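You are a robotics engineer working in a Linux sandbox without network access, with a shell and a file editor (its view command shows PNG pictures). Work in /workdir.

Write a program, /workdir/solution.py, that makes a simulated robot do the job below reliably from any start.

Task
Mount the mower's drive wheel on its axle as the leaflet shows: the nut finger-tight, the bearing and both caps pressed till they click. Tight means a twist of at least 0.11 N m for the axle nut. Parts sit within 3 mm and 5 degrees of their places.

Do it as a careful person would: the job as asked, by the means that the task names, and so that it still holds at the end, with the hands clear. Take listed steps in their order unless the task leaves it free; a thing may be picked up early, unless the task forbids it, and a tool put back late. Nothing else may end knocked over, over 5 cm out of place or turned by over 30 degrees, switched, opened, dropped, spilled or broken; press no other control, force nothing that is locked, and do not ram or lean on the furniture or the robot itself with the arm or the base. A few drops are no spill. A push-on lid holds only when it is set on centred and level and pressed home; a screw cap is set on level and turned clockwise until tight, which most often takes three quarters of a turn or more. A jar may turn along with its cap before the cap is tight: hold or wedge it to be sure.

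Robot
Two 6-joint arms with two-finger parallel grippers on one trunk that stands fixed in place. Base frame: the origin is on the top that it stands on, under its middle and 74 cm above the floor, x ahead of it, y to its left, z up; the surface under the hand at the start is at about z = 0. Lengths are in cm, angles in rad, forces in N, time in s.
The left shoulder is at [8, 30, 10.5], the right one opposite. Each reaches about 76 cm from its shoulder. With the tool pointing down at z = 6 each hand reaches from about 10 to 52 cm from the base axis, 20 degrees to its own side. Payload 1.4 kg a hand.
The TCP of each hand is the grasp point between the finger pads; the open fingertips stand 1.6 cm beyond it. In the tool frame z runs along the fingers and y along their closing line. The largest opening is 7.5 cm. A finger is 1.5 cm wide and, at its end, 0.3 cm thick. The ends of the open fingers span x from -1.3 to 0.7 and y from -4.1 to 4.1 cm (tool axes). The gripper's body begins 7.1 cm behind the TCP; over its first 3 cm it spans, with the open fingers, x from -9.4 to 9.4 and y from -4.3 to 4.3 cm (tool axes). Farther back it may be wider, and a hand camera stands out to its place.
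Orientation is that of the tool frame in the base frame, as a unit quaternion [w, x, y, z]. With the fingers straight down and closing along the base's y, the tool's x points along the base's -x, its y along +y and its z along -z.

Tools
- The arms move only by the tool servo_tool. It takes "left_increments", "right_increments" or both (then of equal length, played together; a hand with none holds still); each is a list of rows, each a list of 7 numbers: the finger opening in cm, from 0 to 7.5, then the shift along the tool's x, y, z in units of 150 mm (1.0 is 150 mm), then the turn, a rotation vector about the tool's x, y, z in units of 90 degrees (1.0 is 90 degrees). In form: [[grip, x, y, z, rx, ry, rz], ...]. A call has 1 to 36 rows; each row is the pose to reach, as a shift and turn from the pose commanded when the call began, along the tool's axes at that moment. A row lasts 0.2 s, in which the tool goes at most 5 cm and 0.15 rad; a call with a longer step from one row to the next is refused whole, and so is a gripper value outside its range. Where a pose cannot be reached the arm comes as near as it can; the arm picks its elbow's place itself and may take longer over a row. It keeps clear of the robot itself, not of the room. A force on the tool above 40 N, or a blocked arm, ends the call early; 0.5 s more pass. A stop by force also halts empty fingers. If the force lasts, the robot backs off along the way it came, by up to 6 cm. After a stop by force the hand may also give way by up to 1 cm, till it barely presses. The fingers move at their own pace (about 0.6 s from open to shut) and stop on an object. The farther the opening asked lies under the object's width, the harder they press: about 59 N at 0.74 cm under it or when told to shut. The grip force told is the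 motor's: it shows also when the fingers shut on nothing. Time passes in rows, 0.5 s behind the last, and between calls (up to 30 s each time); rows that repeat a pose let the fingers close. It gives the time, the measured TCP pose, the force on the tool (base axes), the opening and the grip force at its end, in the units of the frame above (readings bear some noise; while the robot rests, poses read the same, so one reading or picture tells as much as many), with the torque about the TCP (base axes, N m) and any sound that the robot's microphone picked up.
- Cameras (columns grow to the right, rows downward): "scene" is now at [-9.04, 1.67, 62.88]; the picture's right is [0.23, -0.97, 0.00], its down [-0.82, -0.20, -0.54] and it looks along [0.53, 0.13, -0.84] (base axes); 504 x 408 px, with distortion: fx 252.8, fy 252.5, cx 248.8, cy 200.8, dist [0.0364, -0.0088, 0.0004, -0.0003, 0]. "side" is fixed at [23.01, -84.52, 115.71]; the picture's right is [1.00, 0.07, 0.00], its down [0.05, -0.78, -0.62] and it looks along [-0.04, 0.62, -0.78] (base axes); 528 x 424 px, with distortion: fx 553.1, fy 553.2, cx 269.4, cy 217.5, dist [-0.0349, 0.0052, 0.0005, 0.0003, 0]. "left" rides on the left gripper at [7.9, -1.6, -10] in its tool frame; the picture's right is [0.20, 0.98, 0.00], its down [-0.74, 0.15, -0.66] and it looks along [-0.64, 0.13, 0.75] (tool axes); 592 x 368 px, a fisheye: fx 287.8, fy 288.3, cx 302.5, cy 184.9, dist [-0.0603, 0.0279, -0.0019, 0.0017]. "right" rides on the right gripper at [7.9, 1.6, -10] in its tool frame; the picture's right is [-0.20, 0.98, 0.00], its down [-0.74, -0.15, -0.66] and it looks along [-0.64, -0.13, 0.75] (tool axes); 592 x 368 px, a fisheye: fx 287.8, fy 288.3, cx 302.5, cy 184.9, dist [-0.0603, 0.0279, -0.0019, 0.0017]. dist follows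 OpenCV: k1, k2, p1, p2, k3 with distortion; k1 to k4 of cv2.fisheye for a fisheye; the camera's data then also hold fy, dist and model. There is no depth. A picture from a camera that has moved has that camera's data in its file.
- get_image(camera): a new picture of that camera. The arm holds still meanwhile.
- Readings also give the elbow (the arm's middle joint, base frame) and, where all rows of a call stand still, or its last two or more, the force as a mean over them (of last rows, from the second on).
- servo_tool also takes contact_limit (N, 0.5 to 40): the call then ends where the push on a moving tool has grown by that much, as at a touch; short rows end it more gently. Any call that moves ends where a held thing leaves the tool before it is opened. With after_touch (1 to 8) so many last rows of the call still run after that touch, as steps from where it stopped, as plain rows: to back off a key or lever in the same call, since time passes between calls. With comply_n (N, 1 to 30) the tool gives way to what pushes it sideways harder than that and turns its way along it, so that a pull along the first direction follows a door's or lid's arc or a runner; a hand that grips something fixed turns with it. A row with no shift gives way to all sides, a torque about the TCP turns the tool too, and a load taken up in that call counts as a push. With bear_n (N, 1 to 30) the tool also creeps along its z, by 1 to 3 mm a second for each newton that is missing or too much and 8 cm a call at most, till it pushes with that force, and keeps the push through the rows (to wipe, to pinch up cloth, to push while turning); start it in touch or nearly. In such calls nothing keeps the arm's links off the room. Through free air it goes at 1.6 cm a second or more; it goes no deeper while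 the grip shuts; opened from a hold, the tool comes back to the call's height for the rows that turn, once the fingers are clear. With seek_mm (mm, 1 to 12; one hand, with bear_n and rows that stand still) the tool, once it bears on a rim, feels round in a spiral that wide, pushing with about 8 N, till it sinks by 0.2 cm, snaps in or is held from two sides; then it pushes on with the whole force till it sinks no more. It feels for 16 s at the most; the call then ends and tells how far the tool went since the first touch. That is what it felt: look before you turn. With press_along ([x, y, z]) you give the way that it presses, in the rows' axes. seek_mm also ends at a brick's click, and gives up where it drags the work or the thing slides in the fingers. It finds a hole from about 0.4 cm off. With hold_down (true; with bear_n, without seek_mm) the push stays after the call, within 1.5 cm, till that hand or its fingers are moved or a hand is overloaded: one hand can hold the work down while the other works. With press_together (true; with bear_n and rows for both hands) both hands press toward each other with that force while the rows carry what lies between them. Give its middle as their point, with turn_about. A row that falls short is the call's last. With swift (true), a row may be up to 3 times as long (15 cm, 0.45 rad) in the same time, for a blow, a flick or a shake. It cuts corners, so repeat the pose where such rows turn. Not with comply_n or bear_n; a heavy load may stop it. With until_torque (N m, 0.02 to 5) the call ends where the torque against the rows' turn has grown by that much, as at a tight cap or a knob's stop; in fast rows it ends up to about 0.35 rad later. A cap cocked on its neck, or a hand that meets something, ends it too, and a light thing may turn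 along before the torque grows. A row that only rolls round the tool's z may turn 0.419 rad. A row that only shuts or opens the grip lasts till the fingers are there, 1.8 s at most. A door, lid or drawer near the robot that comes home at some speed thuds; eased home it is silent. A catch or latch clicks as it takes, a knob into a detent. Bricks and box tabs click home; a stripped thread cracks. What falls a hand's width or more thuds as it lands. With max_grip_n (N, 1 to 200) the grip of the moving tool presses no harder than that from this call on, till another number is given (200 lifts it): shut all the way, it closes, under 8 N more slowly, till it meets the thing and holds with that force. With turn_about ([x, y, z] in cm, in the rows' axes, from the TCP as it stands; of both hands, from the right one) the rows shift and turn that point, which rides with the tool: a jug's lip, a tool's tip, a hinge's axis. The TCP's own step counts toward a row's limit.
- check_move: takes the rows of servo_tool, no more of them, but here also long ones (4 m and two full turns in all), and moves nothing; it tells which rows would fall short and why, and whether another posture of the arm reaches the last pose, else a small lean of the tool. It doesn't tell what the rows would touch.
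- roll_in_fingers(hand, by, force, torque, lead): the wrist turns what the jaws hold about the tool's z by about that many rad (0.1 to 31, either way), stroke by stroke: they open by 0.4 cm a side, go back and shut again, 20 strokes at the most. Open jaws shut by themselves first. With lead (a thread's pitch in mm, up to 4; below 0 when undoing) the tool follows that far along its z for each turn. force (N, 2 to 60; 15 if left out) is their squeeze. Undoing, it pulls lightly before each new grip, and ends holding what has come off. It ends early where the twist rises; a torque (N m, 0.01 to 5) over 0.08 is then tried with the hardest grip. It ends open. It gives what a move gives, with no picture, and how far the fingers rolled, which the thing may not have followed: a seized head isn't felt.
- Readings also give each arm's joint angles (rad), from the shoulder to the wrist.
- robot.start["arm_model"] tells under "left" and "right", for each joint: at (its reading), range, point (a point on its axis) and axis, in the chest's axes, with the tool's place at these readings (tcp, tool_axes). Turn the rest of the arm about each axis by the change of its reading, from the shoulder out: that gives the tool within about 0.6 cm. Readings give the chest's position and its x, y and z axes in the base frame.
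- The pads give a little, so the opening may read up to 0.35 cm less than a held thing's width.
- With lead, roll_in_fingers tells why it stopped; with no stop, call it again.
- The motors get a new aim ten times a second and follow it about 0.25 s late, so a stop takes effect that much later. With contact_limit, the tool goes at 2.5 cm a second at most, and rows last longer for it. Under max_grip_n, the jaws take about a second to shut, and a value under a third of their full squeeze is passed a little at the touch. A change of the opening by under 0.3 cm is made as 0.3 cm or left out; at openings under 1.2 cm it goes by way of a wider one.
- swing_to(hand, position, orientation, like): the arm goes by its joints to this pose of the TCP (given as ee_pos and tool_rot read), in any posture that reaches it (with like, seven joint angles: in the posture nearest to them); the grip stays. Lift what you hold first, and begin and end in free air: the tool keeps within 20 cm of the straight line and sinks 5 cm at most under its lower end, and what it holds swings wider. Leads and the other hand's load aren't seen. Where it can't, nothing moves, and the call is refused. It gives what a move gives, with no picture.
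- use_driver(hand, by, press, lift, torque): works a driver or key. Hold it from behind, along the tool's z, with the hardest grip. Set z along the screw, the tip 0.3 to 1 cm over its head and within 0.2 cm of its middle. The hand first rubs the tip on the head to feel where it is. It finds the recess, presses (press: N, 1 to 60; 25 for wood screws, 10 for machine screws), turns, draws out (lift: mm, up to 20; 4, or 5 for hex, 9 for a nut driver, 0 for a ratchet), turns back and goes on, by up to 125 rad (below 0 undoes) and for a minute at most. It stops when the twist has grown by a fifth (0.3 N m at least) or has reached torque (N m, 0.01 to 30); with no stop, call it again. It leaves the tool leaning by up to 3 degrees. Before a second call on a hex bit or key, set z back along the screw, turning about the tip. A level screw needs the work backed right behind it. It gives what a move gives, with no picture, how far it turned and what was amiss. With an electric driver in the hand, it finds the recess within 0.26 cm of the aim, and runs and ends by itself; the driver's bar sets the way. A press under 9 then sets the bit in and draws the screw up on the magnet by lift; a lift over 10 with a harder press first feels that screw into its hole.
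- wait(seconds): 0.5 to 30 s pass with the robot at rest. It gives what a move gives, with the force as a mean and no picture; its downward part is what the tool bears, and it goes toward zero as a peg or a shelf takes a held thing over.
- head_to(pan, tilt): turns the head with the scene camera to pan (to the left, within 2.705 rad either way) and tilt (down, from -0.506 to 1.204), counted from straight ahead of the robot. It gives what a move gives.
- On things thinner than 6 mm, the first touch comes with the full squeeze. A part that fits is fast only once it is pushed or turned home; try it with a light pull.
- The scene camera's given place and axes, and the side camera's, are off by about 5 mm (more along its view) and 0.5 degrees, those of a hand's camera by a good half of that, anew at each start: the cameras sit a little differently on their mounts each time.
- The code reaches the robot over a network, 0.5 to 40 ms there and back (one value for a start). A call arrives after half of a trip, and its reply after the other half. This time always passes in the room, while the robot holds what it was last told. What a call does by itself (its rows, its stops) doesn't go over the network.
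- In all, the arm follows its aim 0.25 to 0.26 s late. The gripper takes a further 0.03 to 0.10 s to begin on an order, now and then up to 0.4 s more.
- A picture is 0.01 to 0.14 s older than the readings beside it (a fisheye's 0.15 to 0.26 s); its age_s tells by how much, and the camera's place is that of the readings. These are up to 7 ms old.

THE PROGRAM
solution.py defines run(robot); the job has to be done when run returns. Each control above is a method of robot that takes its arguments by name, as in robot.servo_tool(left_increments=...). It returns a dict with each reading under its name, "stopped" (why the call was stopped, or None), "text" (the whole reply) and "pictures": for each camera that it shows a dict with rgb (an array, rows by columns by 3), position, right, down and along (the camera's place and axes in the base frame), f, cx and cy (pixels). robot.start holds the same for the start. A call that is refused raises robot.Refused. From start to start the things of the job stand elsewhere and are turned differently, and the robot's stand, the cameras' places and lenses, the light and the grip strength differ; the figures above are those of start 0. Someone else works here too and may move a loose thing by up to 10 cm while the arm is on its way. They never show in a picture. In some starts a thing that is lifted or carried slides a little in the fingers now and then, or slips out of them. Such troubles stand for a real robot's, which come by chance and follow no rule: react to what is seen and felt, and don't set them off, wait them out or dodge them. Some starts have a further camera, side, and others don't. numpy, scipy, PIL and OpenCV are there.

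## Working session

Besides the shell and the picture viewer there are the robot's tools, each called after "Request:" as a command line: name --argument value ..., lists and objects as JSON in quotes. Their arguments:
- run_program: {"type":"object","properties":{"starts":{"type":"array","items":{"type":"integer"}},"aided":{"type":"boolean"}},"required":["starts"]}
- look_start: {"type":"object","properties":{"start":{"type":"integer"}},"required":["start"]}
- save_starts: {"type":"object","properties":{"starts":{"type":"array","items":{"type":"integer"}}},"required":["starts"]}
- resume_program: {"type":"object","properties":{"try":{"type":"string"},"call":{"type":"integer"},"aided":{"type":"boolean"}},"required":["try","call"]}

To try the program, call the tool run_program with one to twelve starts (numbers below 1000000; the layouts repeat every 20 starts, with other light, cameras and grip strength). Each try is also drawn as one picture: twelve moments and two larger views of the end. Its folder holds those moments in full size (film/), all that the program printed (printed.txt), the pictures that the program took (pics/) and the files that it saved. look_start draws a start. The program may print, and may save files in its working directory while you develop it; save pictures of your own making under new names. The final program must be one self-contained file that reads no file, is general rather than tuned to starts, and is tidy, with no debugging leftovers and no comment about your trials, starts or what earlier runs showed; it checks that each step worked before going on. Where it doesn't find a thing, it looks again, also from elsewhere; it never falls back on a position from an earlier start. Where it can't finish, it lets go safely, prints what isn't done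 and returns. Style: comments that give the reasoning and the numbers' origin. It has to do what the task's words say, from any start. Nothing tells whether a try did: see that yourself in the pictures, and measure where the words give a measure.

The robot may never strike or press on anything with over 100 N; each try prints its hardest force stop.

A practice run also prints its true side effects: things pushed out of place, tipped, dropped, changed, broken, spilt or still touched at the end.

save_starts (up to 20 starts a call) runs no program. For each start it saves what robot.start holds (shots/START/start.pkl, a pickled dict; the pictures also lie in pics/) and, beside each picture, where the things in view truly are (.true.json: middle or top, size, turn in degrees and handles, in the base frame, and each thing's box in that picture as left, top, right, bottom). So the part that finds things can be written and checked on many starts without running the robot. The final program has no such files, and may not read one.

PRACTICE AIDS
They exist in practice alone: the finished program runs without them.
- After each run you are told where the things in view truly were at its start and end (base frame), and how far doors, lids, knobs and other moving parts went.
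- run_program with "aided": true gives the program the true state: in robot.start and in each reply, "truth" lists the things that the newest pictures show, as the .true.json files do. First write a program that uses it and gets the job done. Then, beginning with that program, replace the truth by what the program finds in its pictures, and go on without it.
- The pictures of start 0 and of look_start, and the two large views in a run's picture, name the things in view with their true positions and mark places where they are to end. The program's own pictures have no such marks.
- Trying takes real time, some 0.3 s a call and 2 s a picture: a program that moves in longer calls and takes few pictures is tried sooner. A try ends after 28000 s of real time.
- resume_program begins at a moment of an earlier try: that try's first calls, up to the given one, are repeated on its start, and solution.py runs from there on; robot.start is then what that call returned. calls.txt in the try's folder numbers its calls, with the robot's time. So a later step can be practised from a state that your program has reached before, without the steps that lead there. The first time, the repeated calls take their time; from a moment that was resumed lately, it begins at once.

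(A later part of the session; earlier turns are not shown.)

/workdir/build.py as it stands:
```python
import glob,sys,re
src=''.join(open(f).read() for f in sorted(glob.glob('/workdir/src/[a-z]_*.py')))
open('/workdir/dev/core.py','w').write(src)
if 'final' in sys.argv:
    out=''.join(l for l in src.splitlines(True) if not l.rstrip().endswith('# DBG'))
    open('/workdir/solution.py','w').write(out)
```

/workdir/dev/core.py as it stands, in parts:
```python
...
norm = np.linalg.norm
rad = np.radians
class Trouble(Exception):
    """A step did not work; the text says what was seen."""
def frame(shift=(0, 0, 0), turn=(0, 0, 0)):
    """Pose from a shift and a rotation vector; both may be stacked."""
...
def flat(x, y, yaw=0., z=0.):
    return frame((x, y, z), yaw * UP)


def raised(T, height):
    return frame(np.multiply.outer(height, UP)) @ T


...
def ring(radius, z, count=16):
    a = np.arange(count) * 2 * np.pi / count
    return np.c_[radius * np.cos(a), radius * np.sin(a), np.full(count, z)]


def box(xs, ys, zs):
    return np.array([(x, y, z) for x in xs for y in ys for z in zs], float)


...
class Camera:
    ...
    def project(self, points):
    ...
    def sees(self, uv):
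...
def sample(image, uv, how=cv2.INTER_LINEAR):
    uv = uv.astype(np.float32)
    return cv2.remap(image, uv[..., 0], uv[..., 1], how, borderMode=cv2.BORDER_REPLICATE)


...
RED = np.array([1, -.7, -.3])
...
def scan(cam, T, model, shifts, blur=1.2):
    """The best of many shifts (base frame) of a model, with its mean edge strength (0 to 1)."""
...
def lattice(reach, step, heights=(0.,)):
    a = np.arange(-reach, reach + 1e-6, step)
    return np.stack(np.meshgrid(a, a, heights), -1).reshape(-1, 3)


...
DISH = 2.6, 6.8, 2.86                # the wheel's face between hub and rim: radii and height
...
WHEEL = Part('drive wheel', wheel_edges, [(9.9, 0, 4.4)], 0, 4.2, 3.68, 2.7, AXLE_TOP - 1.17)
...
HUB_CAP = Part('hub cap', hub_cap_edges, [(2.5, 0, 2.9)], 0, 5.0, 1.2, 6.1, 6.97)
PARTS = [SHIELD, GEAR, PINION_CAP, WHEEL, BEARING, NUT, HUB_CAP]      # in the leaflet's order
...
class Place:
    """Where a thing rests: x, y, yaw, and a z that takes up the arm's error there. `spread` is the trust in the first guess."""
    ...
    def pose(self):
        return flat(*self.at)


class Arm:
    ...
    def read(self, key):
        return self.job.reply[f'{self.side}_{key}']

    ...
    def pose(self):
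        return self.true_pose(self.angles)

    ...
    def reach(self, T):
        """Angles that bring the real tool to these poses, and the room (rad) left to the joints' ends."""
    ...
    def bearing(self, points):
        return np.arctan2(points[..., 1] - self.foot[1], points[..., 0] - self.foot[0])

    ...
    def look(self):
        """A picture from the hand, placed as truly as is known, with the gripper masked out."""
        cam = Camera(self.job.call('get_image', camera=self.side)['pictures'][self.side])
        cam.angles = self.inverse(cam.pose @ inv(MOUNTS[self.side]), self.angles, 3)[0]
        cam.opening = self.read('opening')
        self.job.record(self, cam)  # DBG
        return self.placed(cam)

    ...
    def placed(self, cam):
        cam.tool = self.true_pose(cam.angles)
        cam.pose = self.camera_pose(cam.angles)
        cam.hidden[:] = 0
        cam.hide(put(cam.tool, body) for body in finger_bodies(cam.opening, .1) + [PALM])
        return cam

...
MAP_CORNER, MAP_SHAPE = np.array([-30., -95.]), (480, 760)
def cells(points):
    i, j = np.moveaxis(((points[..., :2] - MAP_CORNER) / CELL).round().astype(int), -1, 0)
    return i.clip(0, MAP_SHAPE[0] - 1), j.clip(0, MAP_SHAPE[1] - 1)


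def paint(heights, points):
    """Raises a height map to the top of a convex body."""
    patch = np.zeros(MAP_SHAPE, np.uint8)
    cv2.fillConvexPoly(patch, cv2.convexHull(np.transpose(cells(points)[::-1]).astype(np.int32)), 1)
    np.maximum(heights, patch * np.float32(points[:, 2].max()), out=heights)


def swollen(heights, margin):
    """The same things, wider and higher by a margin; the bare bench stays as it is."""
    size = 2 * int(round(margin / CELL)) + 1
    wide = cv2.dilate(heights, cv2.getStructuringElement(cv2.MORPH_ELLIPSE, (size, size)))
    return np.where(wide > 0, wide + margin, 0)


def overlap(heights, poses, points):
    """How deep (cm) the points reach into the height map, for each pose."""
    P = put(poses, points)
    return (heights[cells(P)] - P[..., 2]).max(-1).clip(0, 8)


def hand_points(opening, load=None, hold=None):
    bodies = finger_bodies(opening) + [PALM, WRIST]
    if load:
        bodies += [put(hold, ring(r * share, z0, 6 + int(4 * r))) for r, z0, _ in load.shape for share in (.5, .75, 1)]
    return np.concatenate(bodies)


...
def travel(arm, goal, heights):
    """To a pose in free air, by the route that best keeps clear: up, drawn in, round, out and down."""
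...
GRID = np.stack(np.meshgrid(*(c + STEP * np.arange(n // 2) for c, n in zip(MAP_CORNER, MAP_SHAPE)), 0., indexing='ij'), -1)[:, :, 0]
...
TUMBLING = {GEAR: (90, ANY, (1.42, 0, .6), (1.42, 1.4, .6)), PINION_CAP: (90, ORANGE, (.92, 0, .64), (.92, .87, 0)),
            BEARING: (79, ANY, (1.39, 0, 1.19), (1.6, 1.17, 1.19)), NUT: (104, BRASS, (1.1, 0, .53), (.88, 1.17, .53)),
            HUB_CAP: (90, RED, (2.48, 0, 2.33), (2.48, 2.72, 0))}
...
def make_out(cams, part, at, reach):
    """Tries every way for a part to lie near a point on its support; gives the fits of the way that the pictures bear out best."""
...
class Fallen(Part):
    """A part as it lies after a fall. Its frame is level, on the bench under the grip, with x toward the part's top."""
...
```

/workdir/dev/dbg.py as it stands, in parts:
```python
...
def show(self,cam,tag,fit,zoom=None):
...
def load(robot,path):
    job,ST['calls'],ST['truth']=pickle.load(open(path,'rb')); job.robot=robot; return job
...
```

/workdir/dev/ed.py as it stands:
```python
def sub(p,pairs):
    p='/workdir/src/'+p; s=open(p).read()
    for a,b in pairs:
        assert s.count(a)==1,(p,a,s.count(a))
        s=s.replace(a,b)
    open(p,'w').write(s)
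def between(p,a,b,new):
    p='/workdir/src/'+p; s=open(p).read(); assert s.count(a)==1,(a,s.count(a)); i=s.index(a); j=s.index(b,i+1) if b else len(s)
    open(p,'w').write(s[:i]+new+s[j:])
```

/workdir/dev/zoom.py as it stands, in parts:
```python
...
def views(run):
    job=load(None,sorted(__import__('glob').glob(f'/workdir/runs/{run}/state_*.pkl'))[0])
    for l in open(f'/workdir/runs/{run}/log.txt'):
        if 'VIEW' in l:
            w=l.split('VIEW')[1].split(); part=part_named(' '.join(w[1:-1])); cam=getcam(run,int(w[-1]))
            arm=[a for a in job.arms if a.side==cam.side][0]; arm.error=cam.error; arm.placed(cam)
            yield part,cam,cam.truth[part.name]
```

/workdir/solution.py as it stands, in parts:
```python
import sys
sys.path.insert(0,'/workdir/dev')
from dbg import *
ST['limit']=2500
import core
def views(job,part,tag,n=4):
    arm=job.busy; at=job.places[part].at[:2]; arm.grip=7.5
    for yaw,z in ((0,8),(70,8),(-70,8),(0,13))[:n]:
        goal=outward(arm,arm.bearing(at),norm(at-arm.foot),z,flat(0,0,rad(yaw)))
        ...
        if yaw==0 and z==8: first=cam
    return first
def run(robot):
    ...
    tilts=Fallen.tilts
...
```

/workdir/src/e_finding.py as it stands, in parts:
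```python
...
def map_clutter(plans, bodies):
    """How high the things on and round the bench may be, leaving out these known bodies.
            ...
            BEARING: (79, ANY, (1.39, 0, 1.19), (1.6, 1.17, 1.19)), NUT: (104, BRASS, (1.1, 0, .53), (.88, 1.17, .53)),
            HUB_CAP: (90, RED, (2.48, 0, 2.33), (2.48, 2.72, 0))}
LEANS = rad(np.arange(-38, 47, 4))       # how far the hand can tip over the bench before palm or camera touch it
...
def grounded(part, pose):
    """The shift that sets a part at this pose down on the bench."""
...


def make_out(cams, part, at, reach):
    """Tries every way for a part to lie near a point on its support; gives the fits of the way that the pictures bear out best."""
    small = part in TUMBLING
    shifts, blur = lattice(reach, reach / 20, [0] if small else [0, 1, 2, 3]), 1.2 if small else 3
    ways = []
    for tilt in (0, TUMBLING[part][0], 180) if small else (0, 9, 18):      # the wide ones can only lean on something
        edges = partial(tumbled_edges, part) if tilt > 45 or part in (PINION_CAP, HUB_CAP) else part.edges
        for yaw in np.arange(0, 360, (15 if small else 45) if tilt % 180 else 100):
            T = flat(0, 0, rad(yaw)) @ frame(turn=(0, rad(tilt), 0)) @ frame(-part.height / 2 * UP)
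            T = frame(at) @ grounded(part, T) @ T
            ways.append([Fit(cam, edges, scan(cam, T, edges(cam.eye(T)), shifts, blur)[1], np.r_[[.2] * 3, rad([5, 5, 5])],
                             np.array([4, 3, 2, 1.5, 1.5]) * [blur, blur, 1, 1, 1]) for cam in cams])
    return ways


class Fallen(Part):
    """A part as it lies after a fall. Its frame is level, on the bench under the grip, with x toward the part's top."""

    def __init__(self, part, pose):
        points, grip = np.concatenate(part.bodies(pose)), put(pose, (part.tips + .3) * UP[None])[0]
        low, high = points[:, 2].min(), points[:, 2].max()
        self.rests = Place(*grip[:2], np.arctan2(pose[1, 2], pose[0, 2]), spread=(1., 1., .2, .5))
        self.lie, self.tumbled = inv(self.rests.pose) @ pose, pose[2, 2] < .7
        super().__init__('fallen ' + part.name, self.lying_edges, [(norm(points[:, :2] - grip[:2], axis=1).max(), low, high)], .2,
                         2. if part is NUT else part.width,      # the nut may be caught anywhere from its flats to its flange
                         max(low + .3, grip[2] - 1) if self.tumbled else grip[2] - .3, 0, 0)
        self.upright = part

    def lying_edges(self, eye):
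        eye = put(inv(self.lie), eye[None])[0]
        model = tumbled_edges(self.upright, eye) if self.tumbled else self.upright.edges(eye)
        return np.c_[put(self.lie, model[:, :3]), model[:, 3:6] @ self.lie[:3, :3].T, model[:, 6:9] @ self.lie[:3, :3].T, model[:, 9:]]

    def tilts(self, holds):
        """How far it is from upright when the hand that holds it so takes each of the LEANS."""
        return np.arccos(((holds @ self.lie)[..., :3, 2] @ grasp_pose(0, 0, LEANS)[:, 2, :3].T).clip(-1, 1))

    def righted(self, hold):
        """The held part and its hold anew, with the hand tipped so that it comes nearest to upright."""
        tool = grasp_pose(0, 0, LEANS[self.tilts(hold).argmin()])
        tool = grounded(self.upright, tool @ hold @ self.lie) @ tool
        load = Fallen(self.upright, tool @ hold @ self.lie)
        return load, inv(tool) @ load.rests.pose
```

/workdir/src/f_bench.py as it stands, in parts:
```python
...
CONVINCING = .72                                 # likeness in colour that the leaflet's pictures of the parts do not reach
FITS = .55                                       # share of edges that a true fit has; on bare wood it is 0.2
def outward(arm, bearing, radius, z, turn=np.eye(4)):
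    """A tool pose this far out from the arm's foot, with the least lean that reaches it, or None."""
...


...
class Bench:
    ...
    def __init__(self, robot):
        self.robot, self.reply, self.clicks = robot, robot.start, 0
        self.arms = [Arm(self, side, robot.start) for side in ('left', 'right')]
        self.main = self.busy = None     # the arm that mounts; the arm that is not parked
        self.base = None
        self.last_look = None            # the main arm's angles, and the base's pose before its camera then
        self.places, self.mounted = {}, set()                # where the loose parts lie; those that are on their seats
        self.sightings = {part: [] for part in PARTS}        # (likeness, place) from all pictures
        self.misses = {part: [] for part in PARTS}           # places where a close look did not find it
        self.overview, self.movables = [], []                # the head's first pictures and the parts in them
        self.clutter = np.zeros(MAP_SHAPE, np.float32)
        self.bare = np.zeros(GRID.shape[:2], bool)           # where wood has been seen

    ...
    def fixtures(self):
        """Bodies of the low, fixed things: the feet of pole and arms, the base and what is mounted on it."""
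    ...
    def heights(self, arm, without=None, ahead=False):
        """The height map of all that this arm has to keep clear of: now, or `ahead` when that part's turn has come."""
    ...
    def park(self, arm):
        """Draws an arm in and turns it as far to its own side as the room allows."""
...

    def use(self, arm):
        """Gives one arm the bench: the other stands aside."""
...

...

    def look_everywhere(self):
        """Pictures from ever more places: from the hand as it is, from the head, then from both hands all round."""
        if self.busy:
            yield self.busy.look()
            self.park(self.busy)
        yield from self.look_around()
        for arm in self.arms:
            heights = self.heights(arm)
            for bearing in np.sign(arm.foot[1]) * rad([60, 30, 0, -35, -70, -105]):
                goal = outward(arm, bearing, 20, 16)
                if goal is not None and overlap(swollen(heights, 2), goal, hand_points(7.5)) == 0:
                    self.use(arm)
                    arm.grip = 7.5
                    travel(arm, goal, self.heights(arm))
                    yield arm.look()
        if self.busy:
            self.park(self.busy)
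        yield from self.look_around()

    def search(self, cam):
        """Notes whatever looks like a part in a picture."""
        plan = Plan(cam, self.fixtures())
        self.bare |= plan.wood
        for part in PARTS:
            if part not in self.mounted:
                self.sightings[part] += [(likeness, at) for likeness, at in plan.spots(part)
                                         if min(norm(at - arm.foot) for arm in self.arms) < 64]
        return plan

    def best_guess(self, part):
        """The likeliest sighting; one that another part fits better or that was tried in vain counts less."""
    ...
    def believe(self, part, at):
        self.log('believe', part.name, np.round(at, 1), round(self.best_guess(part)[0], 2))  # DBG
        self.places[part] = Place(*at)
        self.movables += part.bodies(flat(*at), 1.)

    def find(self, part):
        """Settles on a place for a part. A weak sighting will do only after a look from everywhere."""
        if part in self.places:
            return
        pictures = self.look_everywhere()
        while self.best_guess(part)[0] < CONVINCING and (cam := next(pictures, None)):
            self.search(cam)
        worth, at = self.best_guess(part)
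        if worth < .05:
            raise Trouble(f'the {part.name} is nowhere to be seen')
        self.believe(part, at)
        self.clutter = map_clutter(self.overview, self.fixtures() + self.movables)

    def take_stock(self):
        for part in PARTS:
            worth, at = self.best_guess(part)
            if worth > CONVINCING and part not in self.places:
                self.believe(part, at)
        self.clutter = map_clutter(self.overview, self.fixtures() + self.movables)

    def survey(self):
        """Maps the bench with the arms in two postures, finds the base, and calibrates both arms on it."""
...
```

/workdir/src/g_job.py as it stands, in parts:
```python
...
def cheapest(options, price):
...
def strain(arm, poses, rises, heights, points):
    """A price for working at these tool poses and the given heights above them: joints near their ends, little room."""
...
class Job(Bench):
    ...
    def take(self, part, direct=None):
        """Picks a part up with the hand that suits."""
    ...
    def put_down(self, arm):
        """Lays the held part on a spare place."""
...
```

View /tmp/m2.png

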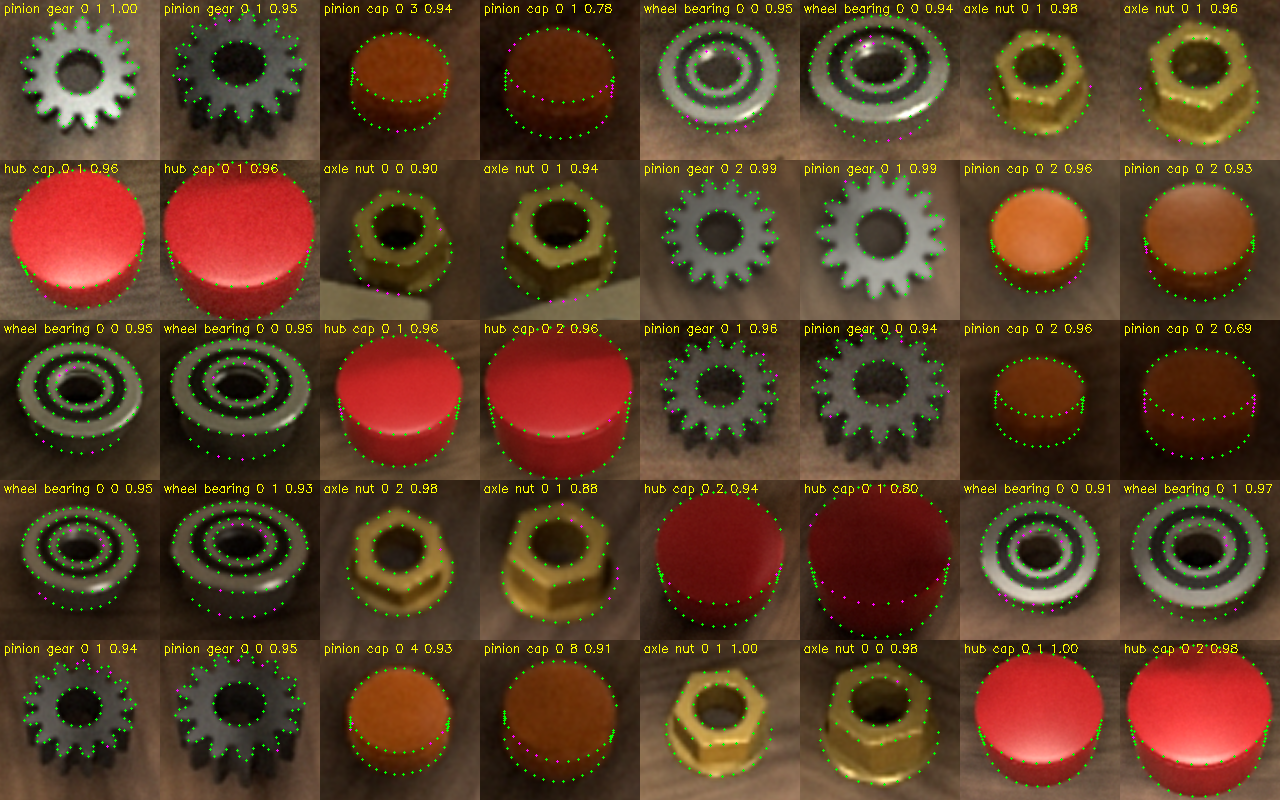

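```bash
cd /workdir && cat > /tmp/t.py <<'E'
import sys; sys.path.insert(0,'/workdir/dev')
from zoom import *
import core
V=[v for v in views('035_start13') if v[0] is HUB_CAP]; cams=[v[1] for v in V]; c=np.array(V[0][2]['centre'])
dr=lambda f:np.degrees(np.arctan2(f.pose[1,2],f.pose[0,2]))
for hole,z in ((2.1,2.72),(2.17,2.72),(2.24,2.72),(2.17,2.66),(2.17,2.8)):
    TUMBLING[HUB_CAP]=(90,RED,(2.48,0,hole),(2.48,z,0))
    ways=make_out(cams,HUB_CAP,np.r_[c[:2]+(.7,.2),0],2.)
    print(hole,z,[[round(max(w[i].merit for w in ways if abs(dr(w[i])-d)<15 and abs(w[i].pose[2,2])<.3)) for i in range(4)] for d in (-40,140)])
E
python3 /tmp/t.py
```

```text
2.1 2.72 [[11, 25, 20, 14], [12, 21, 22, 14]]
2.17 2.72 [[11, 25, 24, 14], [12, 20, 22, 14]]
2.24 2.72 [[11, 25, 21, 14], [12, 19, 22, 14]]
2.17 2.66 [[19, 24, 21, 15], [19, 20, 20, 15]]
2.17 2.8 [[4, 29, 22, 13], [11, 26, 24, 14]]
```

```bash
cd /workdir && cat > /tmp/e.py <<'E'
import sys; sys.path.insert(0,'/workdir/dev')
from ed import *
sub('e_finding.py',[("(2.48, 0, 2.33), (2.48, 2.72, 0)","(2.48, 0, 2.17), (2.48, 2.68, 0)")])
between('e_finding.py',"def make_out(","class Fallen","""def make_out(cams, part, at):
    \"\"\"Tries every way for a part to lie near a point on its support; gives the fits of the one that the pictures bear out best.\"\"\"
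    if part in TUMBLING:
        tilts, step, shifts, blur = (0, TUMBLING[part][0], 180), 15, lattice(2, .1), 1.2
    else:                                # the wide parts can only lean on something
        tilts, step, shifts, blur = (0, 9, 18), 45, lattice(5, .3, [0, 1, 2, 3]), 3
    ways = []
    for tilt in tilts:
        # A cap shows its underside only by the hole, so the rest of the model must be the same either way up.
        edges = partial(tumbled_edges, part) if tilt > 45 or part in (PINION_CAP, HUB_CAP) else part.edges
        for yaw in np.arange(0, 360, step if tilt % 180 else 100):
            T = flat(0, 0, rad(yaw)) @ frame(turn=(0, rad(tilt), 0)) @ frame(-part.height / 2 * UP)
            T = frame(at) @ grounded(part, T) @ T
            ways.append([Fit(cam, edges, scan(cam, T, edges(cam.eye(T)), shifts, blur)[1], np.r_[[.2] * 3, rad([5, 5, 5])],
                             (4 * blur, 3 * blur, 2 * blur, 2, 1.5)) for cam in cams])
    return max(ways, key=lambda fits: sum(fit.merit for fit in fits))


def change(before, after, points):
    \"\"\"Whether two pictures differ at each point of a grid, by more than a slip of two steps would explain.\"\"\"
    uvs = before.project(points), after.project(points)
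    a, b = (np.log(cv2.GaussianBlur(sample(cam.rgb, uv), (0, 0), .8) + 12) for cam, uv in zip((before, after), uvs))
    beyond = np.maximum(b - cv2.dilate(a, np.ones((5, 5))), cv2.erode(a, np.ones((5, 5))) - b).max(-1)
    return (beyond > .12) & before.sees(uvs[0]) & after.sees(uvs[1])


""")
sub('f_bench.py',[
("        self.places, self.mounted = {}, set()                # where the loose parts lie; those that are on their seats\n",
 "        self.last_survey = None          # a picture of the assembly as the last step left it\n"
 "        self.places, self.mounted = {}, set()                # where the loose parts lie; those that are on their seats\n"
 "        self.dropped = set()                                 # those that may lie anywhere and any way up\n"),
("""    def look_everywhere(self):""","""    def look_down(self, arm, at, z, yaw=0.):
        \"\"\"A picture from the open hand over a place, from this height or as much more as the room demands; None if out of reach.\"\"\"
        self.use(arm)
        arm.grip, heights = 7.5, self.heights(arm)
        for rise in (0, 3, 6):
            goal = outward(arm, arm.bearing(at), max(norm(at[:2] - arm.foot), 17), z + rise, flat(0, 0, yaw))
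            if goal is not None and overlap(swollen(heights, 1), goal, hand_points(7.5)) == 0:
                travel(arm, goal, heights)
                return arm.look()

    def look_at_axle(self):
        cam = self.look_down(self.main, self.base.at, 13.5)
        if cam is None:
            raise Trouble('there is no room for the hand over the axle')
        return cam

    def look_everywhere(self):"""),
("""        self.believe(part, at)
        self.clutter = map_clutter(self.overview, self.fixtures() + self.movables)

    def take_stock""","""        self.places[part] = Place(*at)
        self.take_stock()

    def whereabouts(self, part):
        \"\"\"The point on the bench or on the assembly where a dropped part seems to lie.\"\"\"
        if part not in self.places and self.busy:
            self.search(self.busy.look())
        if part not in self.places and part in TUMBLING and self.best_guess(part)[0] < CONVINCING:
            cam = self.look_at_axle()
            self.search(cam)
            points = lattice(16, .1).reshape(321, 321, 3) + self.base.pose[:3, 3]
            points[..., 2] = self.heights(self.main, fixed=True)[cells(points)]
            new = change(self.main.placed(self.last_survey), cam, points + part.height / 2 * UP)
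            # Of two surfaces on one line of sight, the higher one is seen.
            share = cv2.GaussianBlur(np.float32(new), (0, 0), 7 * part.radius) * (points[..., 2] > 1) * (1 + points[..., 2] / 50)
            self.log('  change', share.max(), points.reshape(-1, 3)[share.argmax()]); cv2.imwrite(f'fits/change_{cam.number}.png', np.uint8(np.hstack([new * 255, share.clip(0, 1) * 255])))  # DBG
            at = points.reshape(-1, 3)[share.argmax()]
            if share.max() > .12 and sum(norm(miss - at[:2]) < 2 for miss in self.misses[part]) < 2:
                return at
        self.find(part)
        return self.places.pop(part).pose[:3, 3]

    def take_stock"""),
("""        for part in PARTS:
            worth, at = self.best_guess(part)
            if worth > CONVINCING and part not in self.places:
                self.believe(part, at)
""","""        \"\"\"Believes the convincing sightings, and maps the rest as clutter.\"\"\"
        for part in PARTS:
            worth, at = self.best_guess(part)
            if worth > CONVINCING and part not in self.places:
                self.believe(part, at)
"""),
])
E
sed -n '/def heights/,/return heights/p' src/f_bench.py; sed -n '/def believe/,/def survey/p' src/f_bench.py
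```

```text
    def heights(self, arm, without=None, ahead=False):
        """The height map of all that this arm has to keep clear of: now, or `ahead` when that part's turn has come."""
        other, = (a for a in self.arms if a is not arm)
        bodies = self.fixtures() + other.bodies()[:3 if other is self.busy else None]        # a busy arm will be parked first
        bodies += [ring(5, 15) + (*arm.foot, 0), box((-16, 0), (-2, 2), [50])]     # with the pole
        poses = {part: place.pose for part, place in self.places.items() if part is not without}
        if ahead:
            poses.update({part: self.base.pose @ part.place for part in PARTS[:PARTS.index(without.upright)]})
        bodies += [body for part, pose in poses.items() for body in part.bodies(pose)]
        heights = self.clutter.copy()
        for body in bodies:
            paint(heights, body)
        if WHEEL in self.mounted:
            radius = norm(GRID - self.base.pose[:3, 3], axis=-1).repeat(2, 0).repeat(2, 1)
            heights[(radius > DISH[0]) & (radius < DISH[1])] = WHEEL.seat + DISH[2]
        return heights
    def believe(self, part, at):
        self.log('believe', part.name, np.round(at, 1), round(self.best_guess(part)[0], 2))  # DBG
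        self.places[part] = Place(*at)
        self.movables += part.bodies(flat(*at), 1.)

    def find(self, part):
        """Settles on a place for a part. A weak sighting will do only after a look from everywhere."""
        if part in self.places:
            return
        pictures = self.look_everywhere()
        while self.best_guess(part)[0] < CONVINCING and (cam := next(pictures, None)):
            self.search(cam)
        worth, at = self.best_guess(part)
        if worth < .05:
            raise Trouble(f'the {part.name} is nowhere to be seen')
        self.believe(part, at)
        self.clutter = map_clutter(self.overview, self.fixtures() + self.movables)

    def take_stock(self):
        for part in PARTS:
            worth, at = self.best_guess(part)
            if worth > CONVINCING and part not in self.places:
                self.believe(part, at)
        self.clutter = map_clutter(self.overview, self.fixtures() + self.movables)

    def survey(self):
```

```bash
cd /workdir && python3 - <<'E'
s=open('/tmp/e.py').read()
i=s.index('("""        self.believe(part, at)\n        self.clutter'); j=s.index("    def whereabouts")
s=s[:i]+'''("""        self.believe(part, at)
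        self.clutter = map_clutter(self.overview, self.fixtures() + self.movables)

    def take_stock""","""        self.log('believe', part.name, np.round(at, 1), round(worth, 2))  # DBG
        self.places[part] = Place(*at)
        if worth > CONVINCING:           # else it may be something taller, and stays on the map until it is seen close up
            self.unmap(part)

'''+s[j:]
s=s.replace("self.heights(self.main, fixed=True)","self.relief()")
i=s.index("        for rise in (0, 3, 6):"); j=s.index("    def look_at_axle")
s=s[:i]+'''        goals = [outward(arm, arm.bearing(at), max(norm(at[:2] - arm.foot), 17), z + rise, flat(0, 0, yaw)) for rise in (0, 3, 6)]
        for margin in (1.5, .25):
            for goal in goals:
                if goal is not None and overlap(swollen(heights, margin), goal, hand_points(7.5)) == 0:
                    travel(arm, goal, heights)
                    return arm.look()

'''+s[j:]
i=s.index('("""        for part in PARTS:\n            worth, at'); s=s[:i]+"])\n"
s+='''
between('f_bench.py',"    def believe(","    def find(","""    def unmap(self, *parts):
        \\"\\"\\"Takes parts off the map of clutter, as they are known by their places.\\"\\"\\"
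        self.movables += [body for part in parts for body in part.bodies(self.places[part].pose, 1.)]
        self.clutter = map_clutter(self.overview, self.fixtures() + self.movables)

""")
between('f_bench.py',"    def take_stock(","    def survey(","""    def take_stock(self):
        guesses = {part: self.best_guess(part) for part in PARTS if part not in self.places}
        found = {part: Place(*at) for part, (worth, at) in guesses.items() if worth > CONVINCING}
        self.log('believe', {p.name: (np.round(g[1], 1).tolist(), round(float(g[0]), 2)) for p, g in guesses.items() if p in found})  # DBG
        self.places.update(found)
        self.unmap(*found)

""")
between('f_bench.py',"    def heights(","    def park(","""    def relief(self):
        \\"\\"\\"The height map of the fixed things.\\"\\"\\"
        heights = np.zeros(MAP_SHAPE, np.float32)
        for body in self.fixtures():
            paint(heights, body)
        if WHEEL in self.mounted:
            radius = norm(GRID - self.base.pose[:3, 3], axis=-1).repeat(2, 0).repeat(2, 1)
            heights[(radius > DISH[0]) & (radius < DISH[1])] = WHEEL.seat + DISH[2]
        return heights

    def heights(self, arm, without=None, ahead=False):
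        \\"\\"\\"The height map of all that this arm has to keep clear of: now, or `ahead` when that part's turn has come.\\"\\"\\"
        other, = (a for a in self.arms if a is not arm)
        bodies = other.bodies()[:3 if other is self.busy else None]                # a busy arm will be parked first
        bodies += [ring(5, 15) + (*arm.foot, 0), box((-16, 0), (-2, 2), [50])]     # the arm's own foot and the pole
        poses = {part: place.pose for part, place in self.places.items() if part is not without}
        if ahead:
            poses.update({part: self.base.pose @ part.place for part in PARTS[:PARTS.index(without.upright)]})
        heights = np.maximum(self.clutter, self.relief())
        for body in bodies + [body for part, pose in poses.items() for body in part.bodies(pose)]:
            paint(heights, body)
        return heights

""")
sub('f_bench.py',[("""spread=place.spread)
""","""spread=place.spread)
            if self.clutter[cells(place.at)]:
                self.unmap(part)
"""),
("""            self.search(arm.placed(cam))
        self.take_stock()
""","""            self.search(arm.placed(cam))
        self.take_stock()
        self.last_survey = self.look_at_axle()
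""")])
sub('g_job.py',[
("ATTEMPTS = 7 ","ATTEMPTS = 9 "),
("""        self.find(part)
        above = part.height""","""        self.retrieve(part)
        above = part.height"""),
("""            travel(arm, raised(self.places[part].pose @ grasp, above + 2.3), self.heights(arm))
""","""            rises = above + 2.3 + np.arange(7)
            views = raised(self.places[part].pose @ grasp, rises)
            price = strain(arm, views, [0], self.heights(arm, part), hand_points(arm.grip)) + 15 * rises
            travel(arm, cheapest(views, price), self.heights(arm))
"""),
("""    def fetch(self, part):""","""    def retrieve(self, part):
        \\"\\"\\"Finds a part. One that has fallen is looked at from three sides, and laid on the bench until it stands upright there.\\"\\"\\"
        for _ in range(4):               # from upside down it takes two turns
            if part not in self.dropped:
                return self.find(part)
            self.places = {known: place for known, place in self.places.items() if not isinstance(known, Fallen)}
            at = self.whereabouts(part)
            arm = min((arm for arm in self.arms if arm.views), key=lambda arm: norm(at[:2] - arm.foot))
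            cams = [cam for yaw in rad([70, -70, 0]) if (cam := self.look_down(arm, at, at[2] + part.height + 7, yaw))]
            fits = make_out(cams, part, at)
            for cam, fit in zip(cams, fits): self.show(cam, f'lying {part.name} {fit.merit:.0f}', fit)  # DBG
            if sum(fit.merit for fit in fits) <= MERIT * len(fits):
                self.misses[part].append(at[:2])
                raise Trouble(f'the {part.name} is not where it seemed to have fallen')
            pose = max(fits, key=lambda fit: fit.merit).pose
            if pose[2, 2] > np.cos(rad(12 if part in TUMBLING else 4)) and pose[2, 3] < .8:
                self.places[part] = Place(*pose[:2, 3])
                self.dropped.remove(part)
            else:
                fallen = Fallen(part, pose)
                self.places[fallen] = fallen.rests
                self.take(fallen, False)
                self.put_down(self.busy)
        raise Trouble(f'the {part.name} does not stand upright yet')

    def fetch(self, part):"""),
("""            return self.put_down(self.busy)
        self.find(part)
""","""            self.put_down(self.busy)
        self.retrieve(part)
"""),
("""        self.use(arm)
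        self.mounted.add(part)
        arm.grip = 7.5
        travel(arm, outward(arm, arm.bearing(self.base.pose[:3, 3]), norm(self.base.at[:2] - arm.foot), 13.5), self.heights(arm))
        cam = arm.look()
""","""        self.mounted.add(part)
        cam = self.look_at_axle()
"""),
("""        if fit.share > FITS:
            return fit.pose
        self.mounted.remove(part)
""","""        if fit.share > FITS:
            self.last_survey = cam
            return fit.pose
        self.mounted.remove(part)
        self.dropped.add(part)
"""),
("""        if not arm.holds:
            arm.load = None
""","""        if not arm.holds:
            if arm.load:
                self.dropped.add(arm.load.upright)
            arm.load = None
"""),
])
sub('f_bench.py',[("FITS = .55  ","MERIT = 7                                        # see Fit: fallen parts score 11 and more, bare surfaces up to 5\\nFITS = .55  ")])
'''
exec(s)
E
sed -n '/def inspect/,/def press_top/p;/def mount/,/def withdraw/p' src/g_job.py; python3 build.py
```

```text
    def inspect(self, part):
        """Looks at the assembly from over the axle; gives the part's pose if it is on its seat, else None."""
        arm = self.main
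        self.mounted.add(part)
        cam = self.look_at_axle()
        self.see_assembly(cam, part)
        pose = self.seat(part)
        if part in (BEARING, NUT):       # these may still stand up to 1 cm high
            pose = scan(arm.placed(cam), pose, part.edges(cam.eye(pose)), np.outer(np.arange(0, 1.1, .04), UP))[1]
        fit = locate(arm.placed(cam), part, pose, .25, np.arange(0, part.repeat + .01, rad(5)) if part is not SHIELD else [0], give=.1)
        self.show(cam, 'seated ' + part.name, fit)  # DBG
        self.log('  seated', np.round(twist(inv(self.seat(part)) @ fit.pose) * [1, 1, 1, 57.3, 57.3, 57.3], 2))  # DBG
        if fit.share > FITS:
            self.last_survey = cam
            return fit.pose
        self.mounted.remove(part)
        self.dropped.add(part)

    def press_top(self, part):
    def mount(self, part):
        """One step of the leaflet."""
        if self.busy and self.busy.load and not self.ready:
            self.put_down(self.busy)
        pose = self.inspect(part) if self.tries and not self.main.load else None
        if pose is None:
            if not self.main.load:
                self.fetch(part)
            self.tries += 1
            self.ready = self.tries % 2 == 1             # after two tries in one grip it is gripped anew
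            self.set_on(part)
            pose = self.inspect(part)
        if pose is None:
            raise Trouble(f'the {part.name} is not on its seat')
        if part is NUT:
            self.tighten(pose)
        elif part in (PINION_CAP, BEARING, HUB_CAP) and not self.clicks:
            self.press_top(part)
        self.done.append(part)

    def withdraw(self):
```

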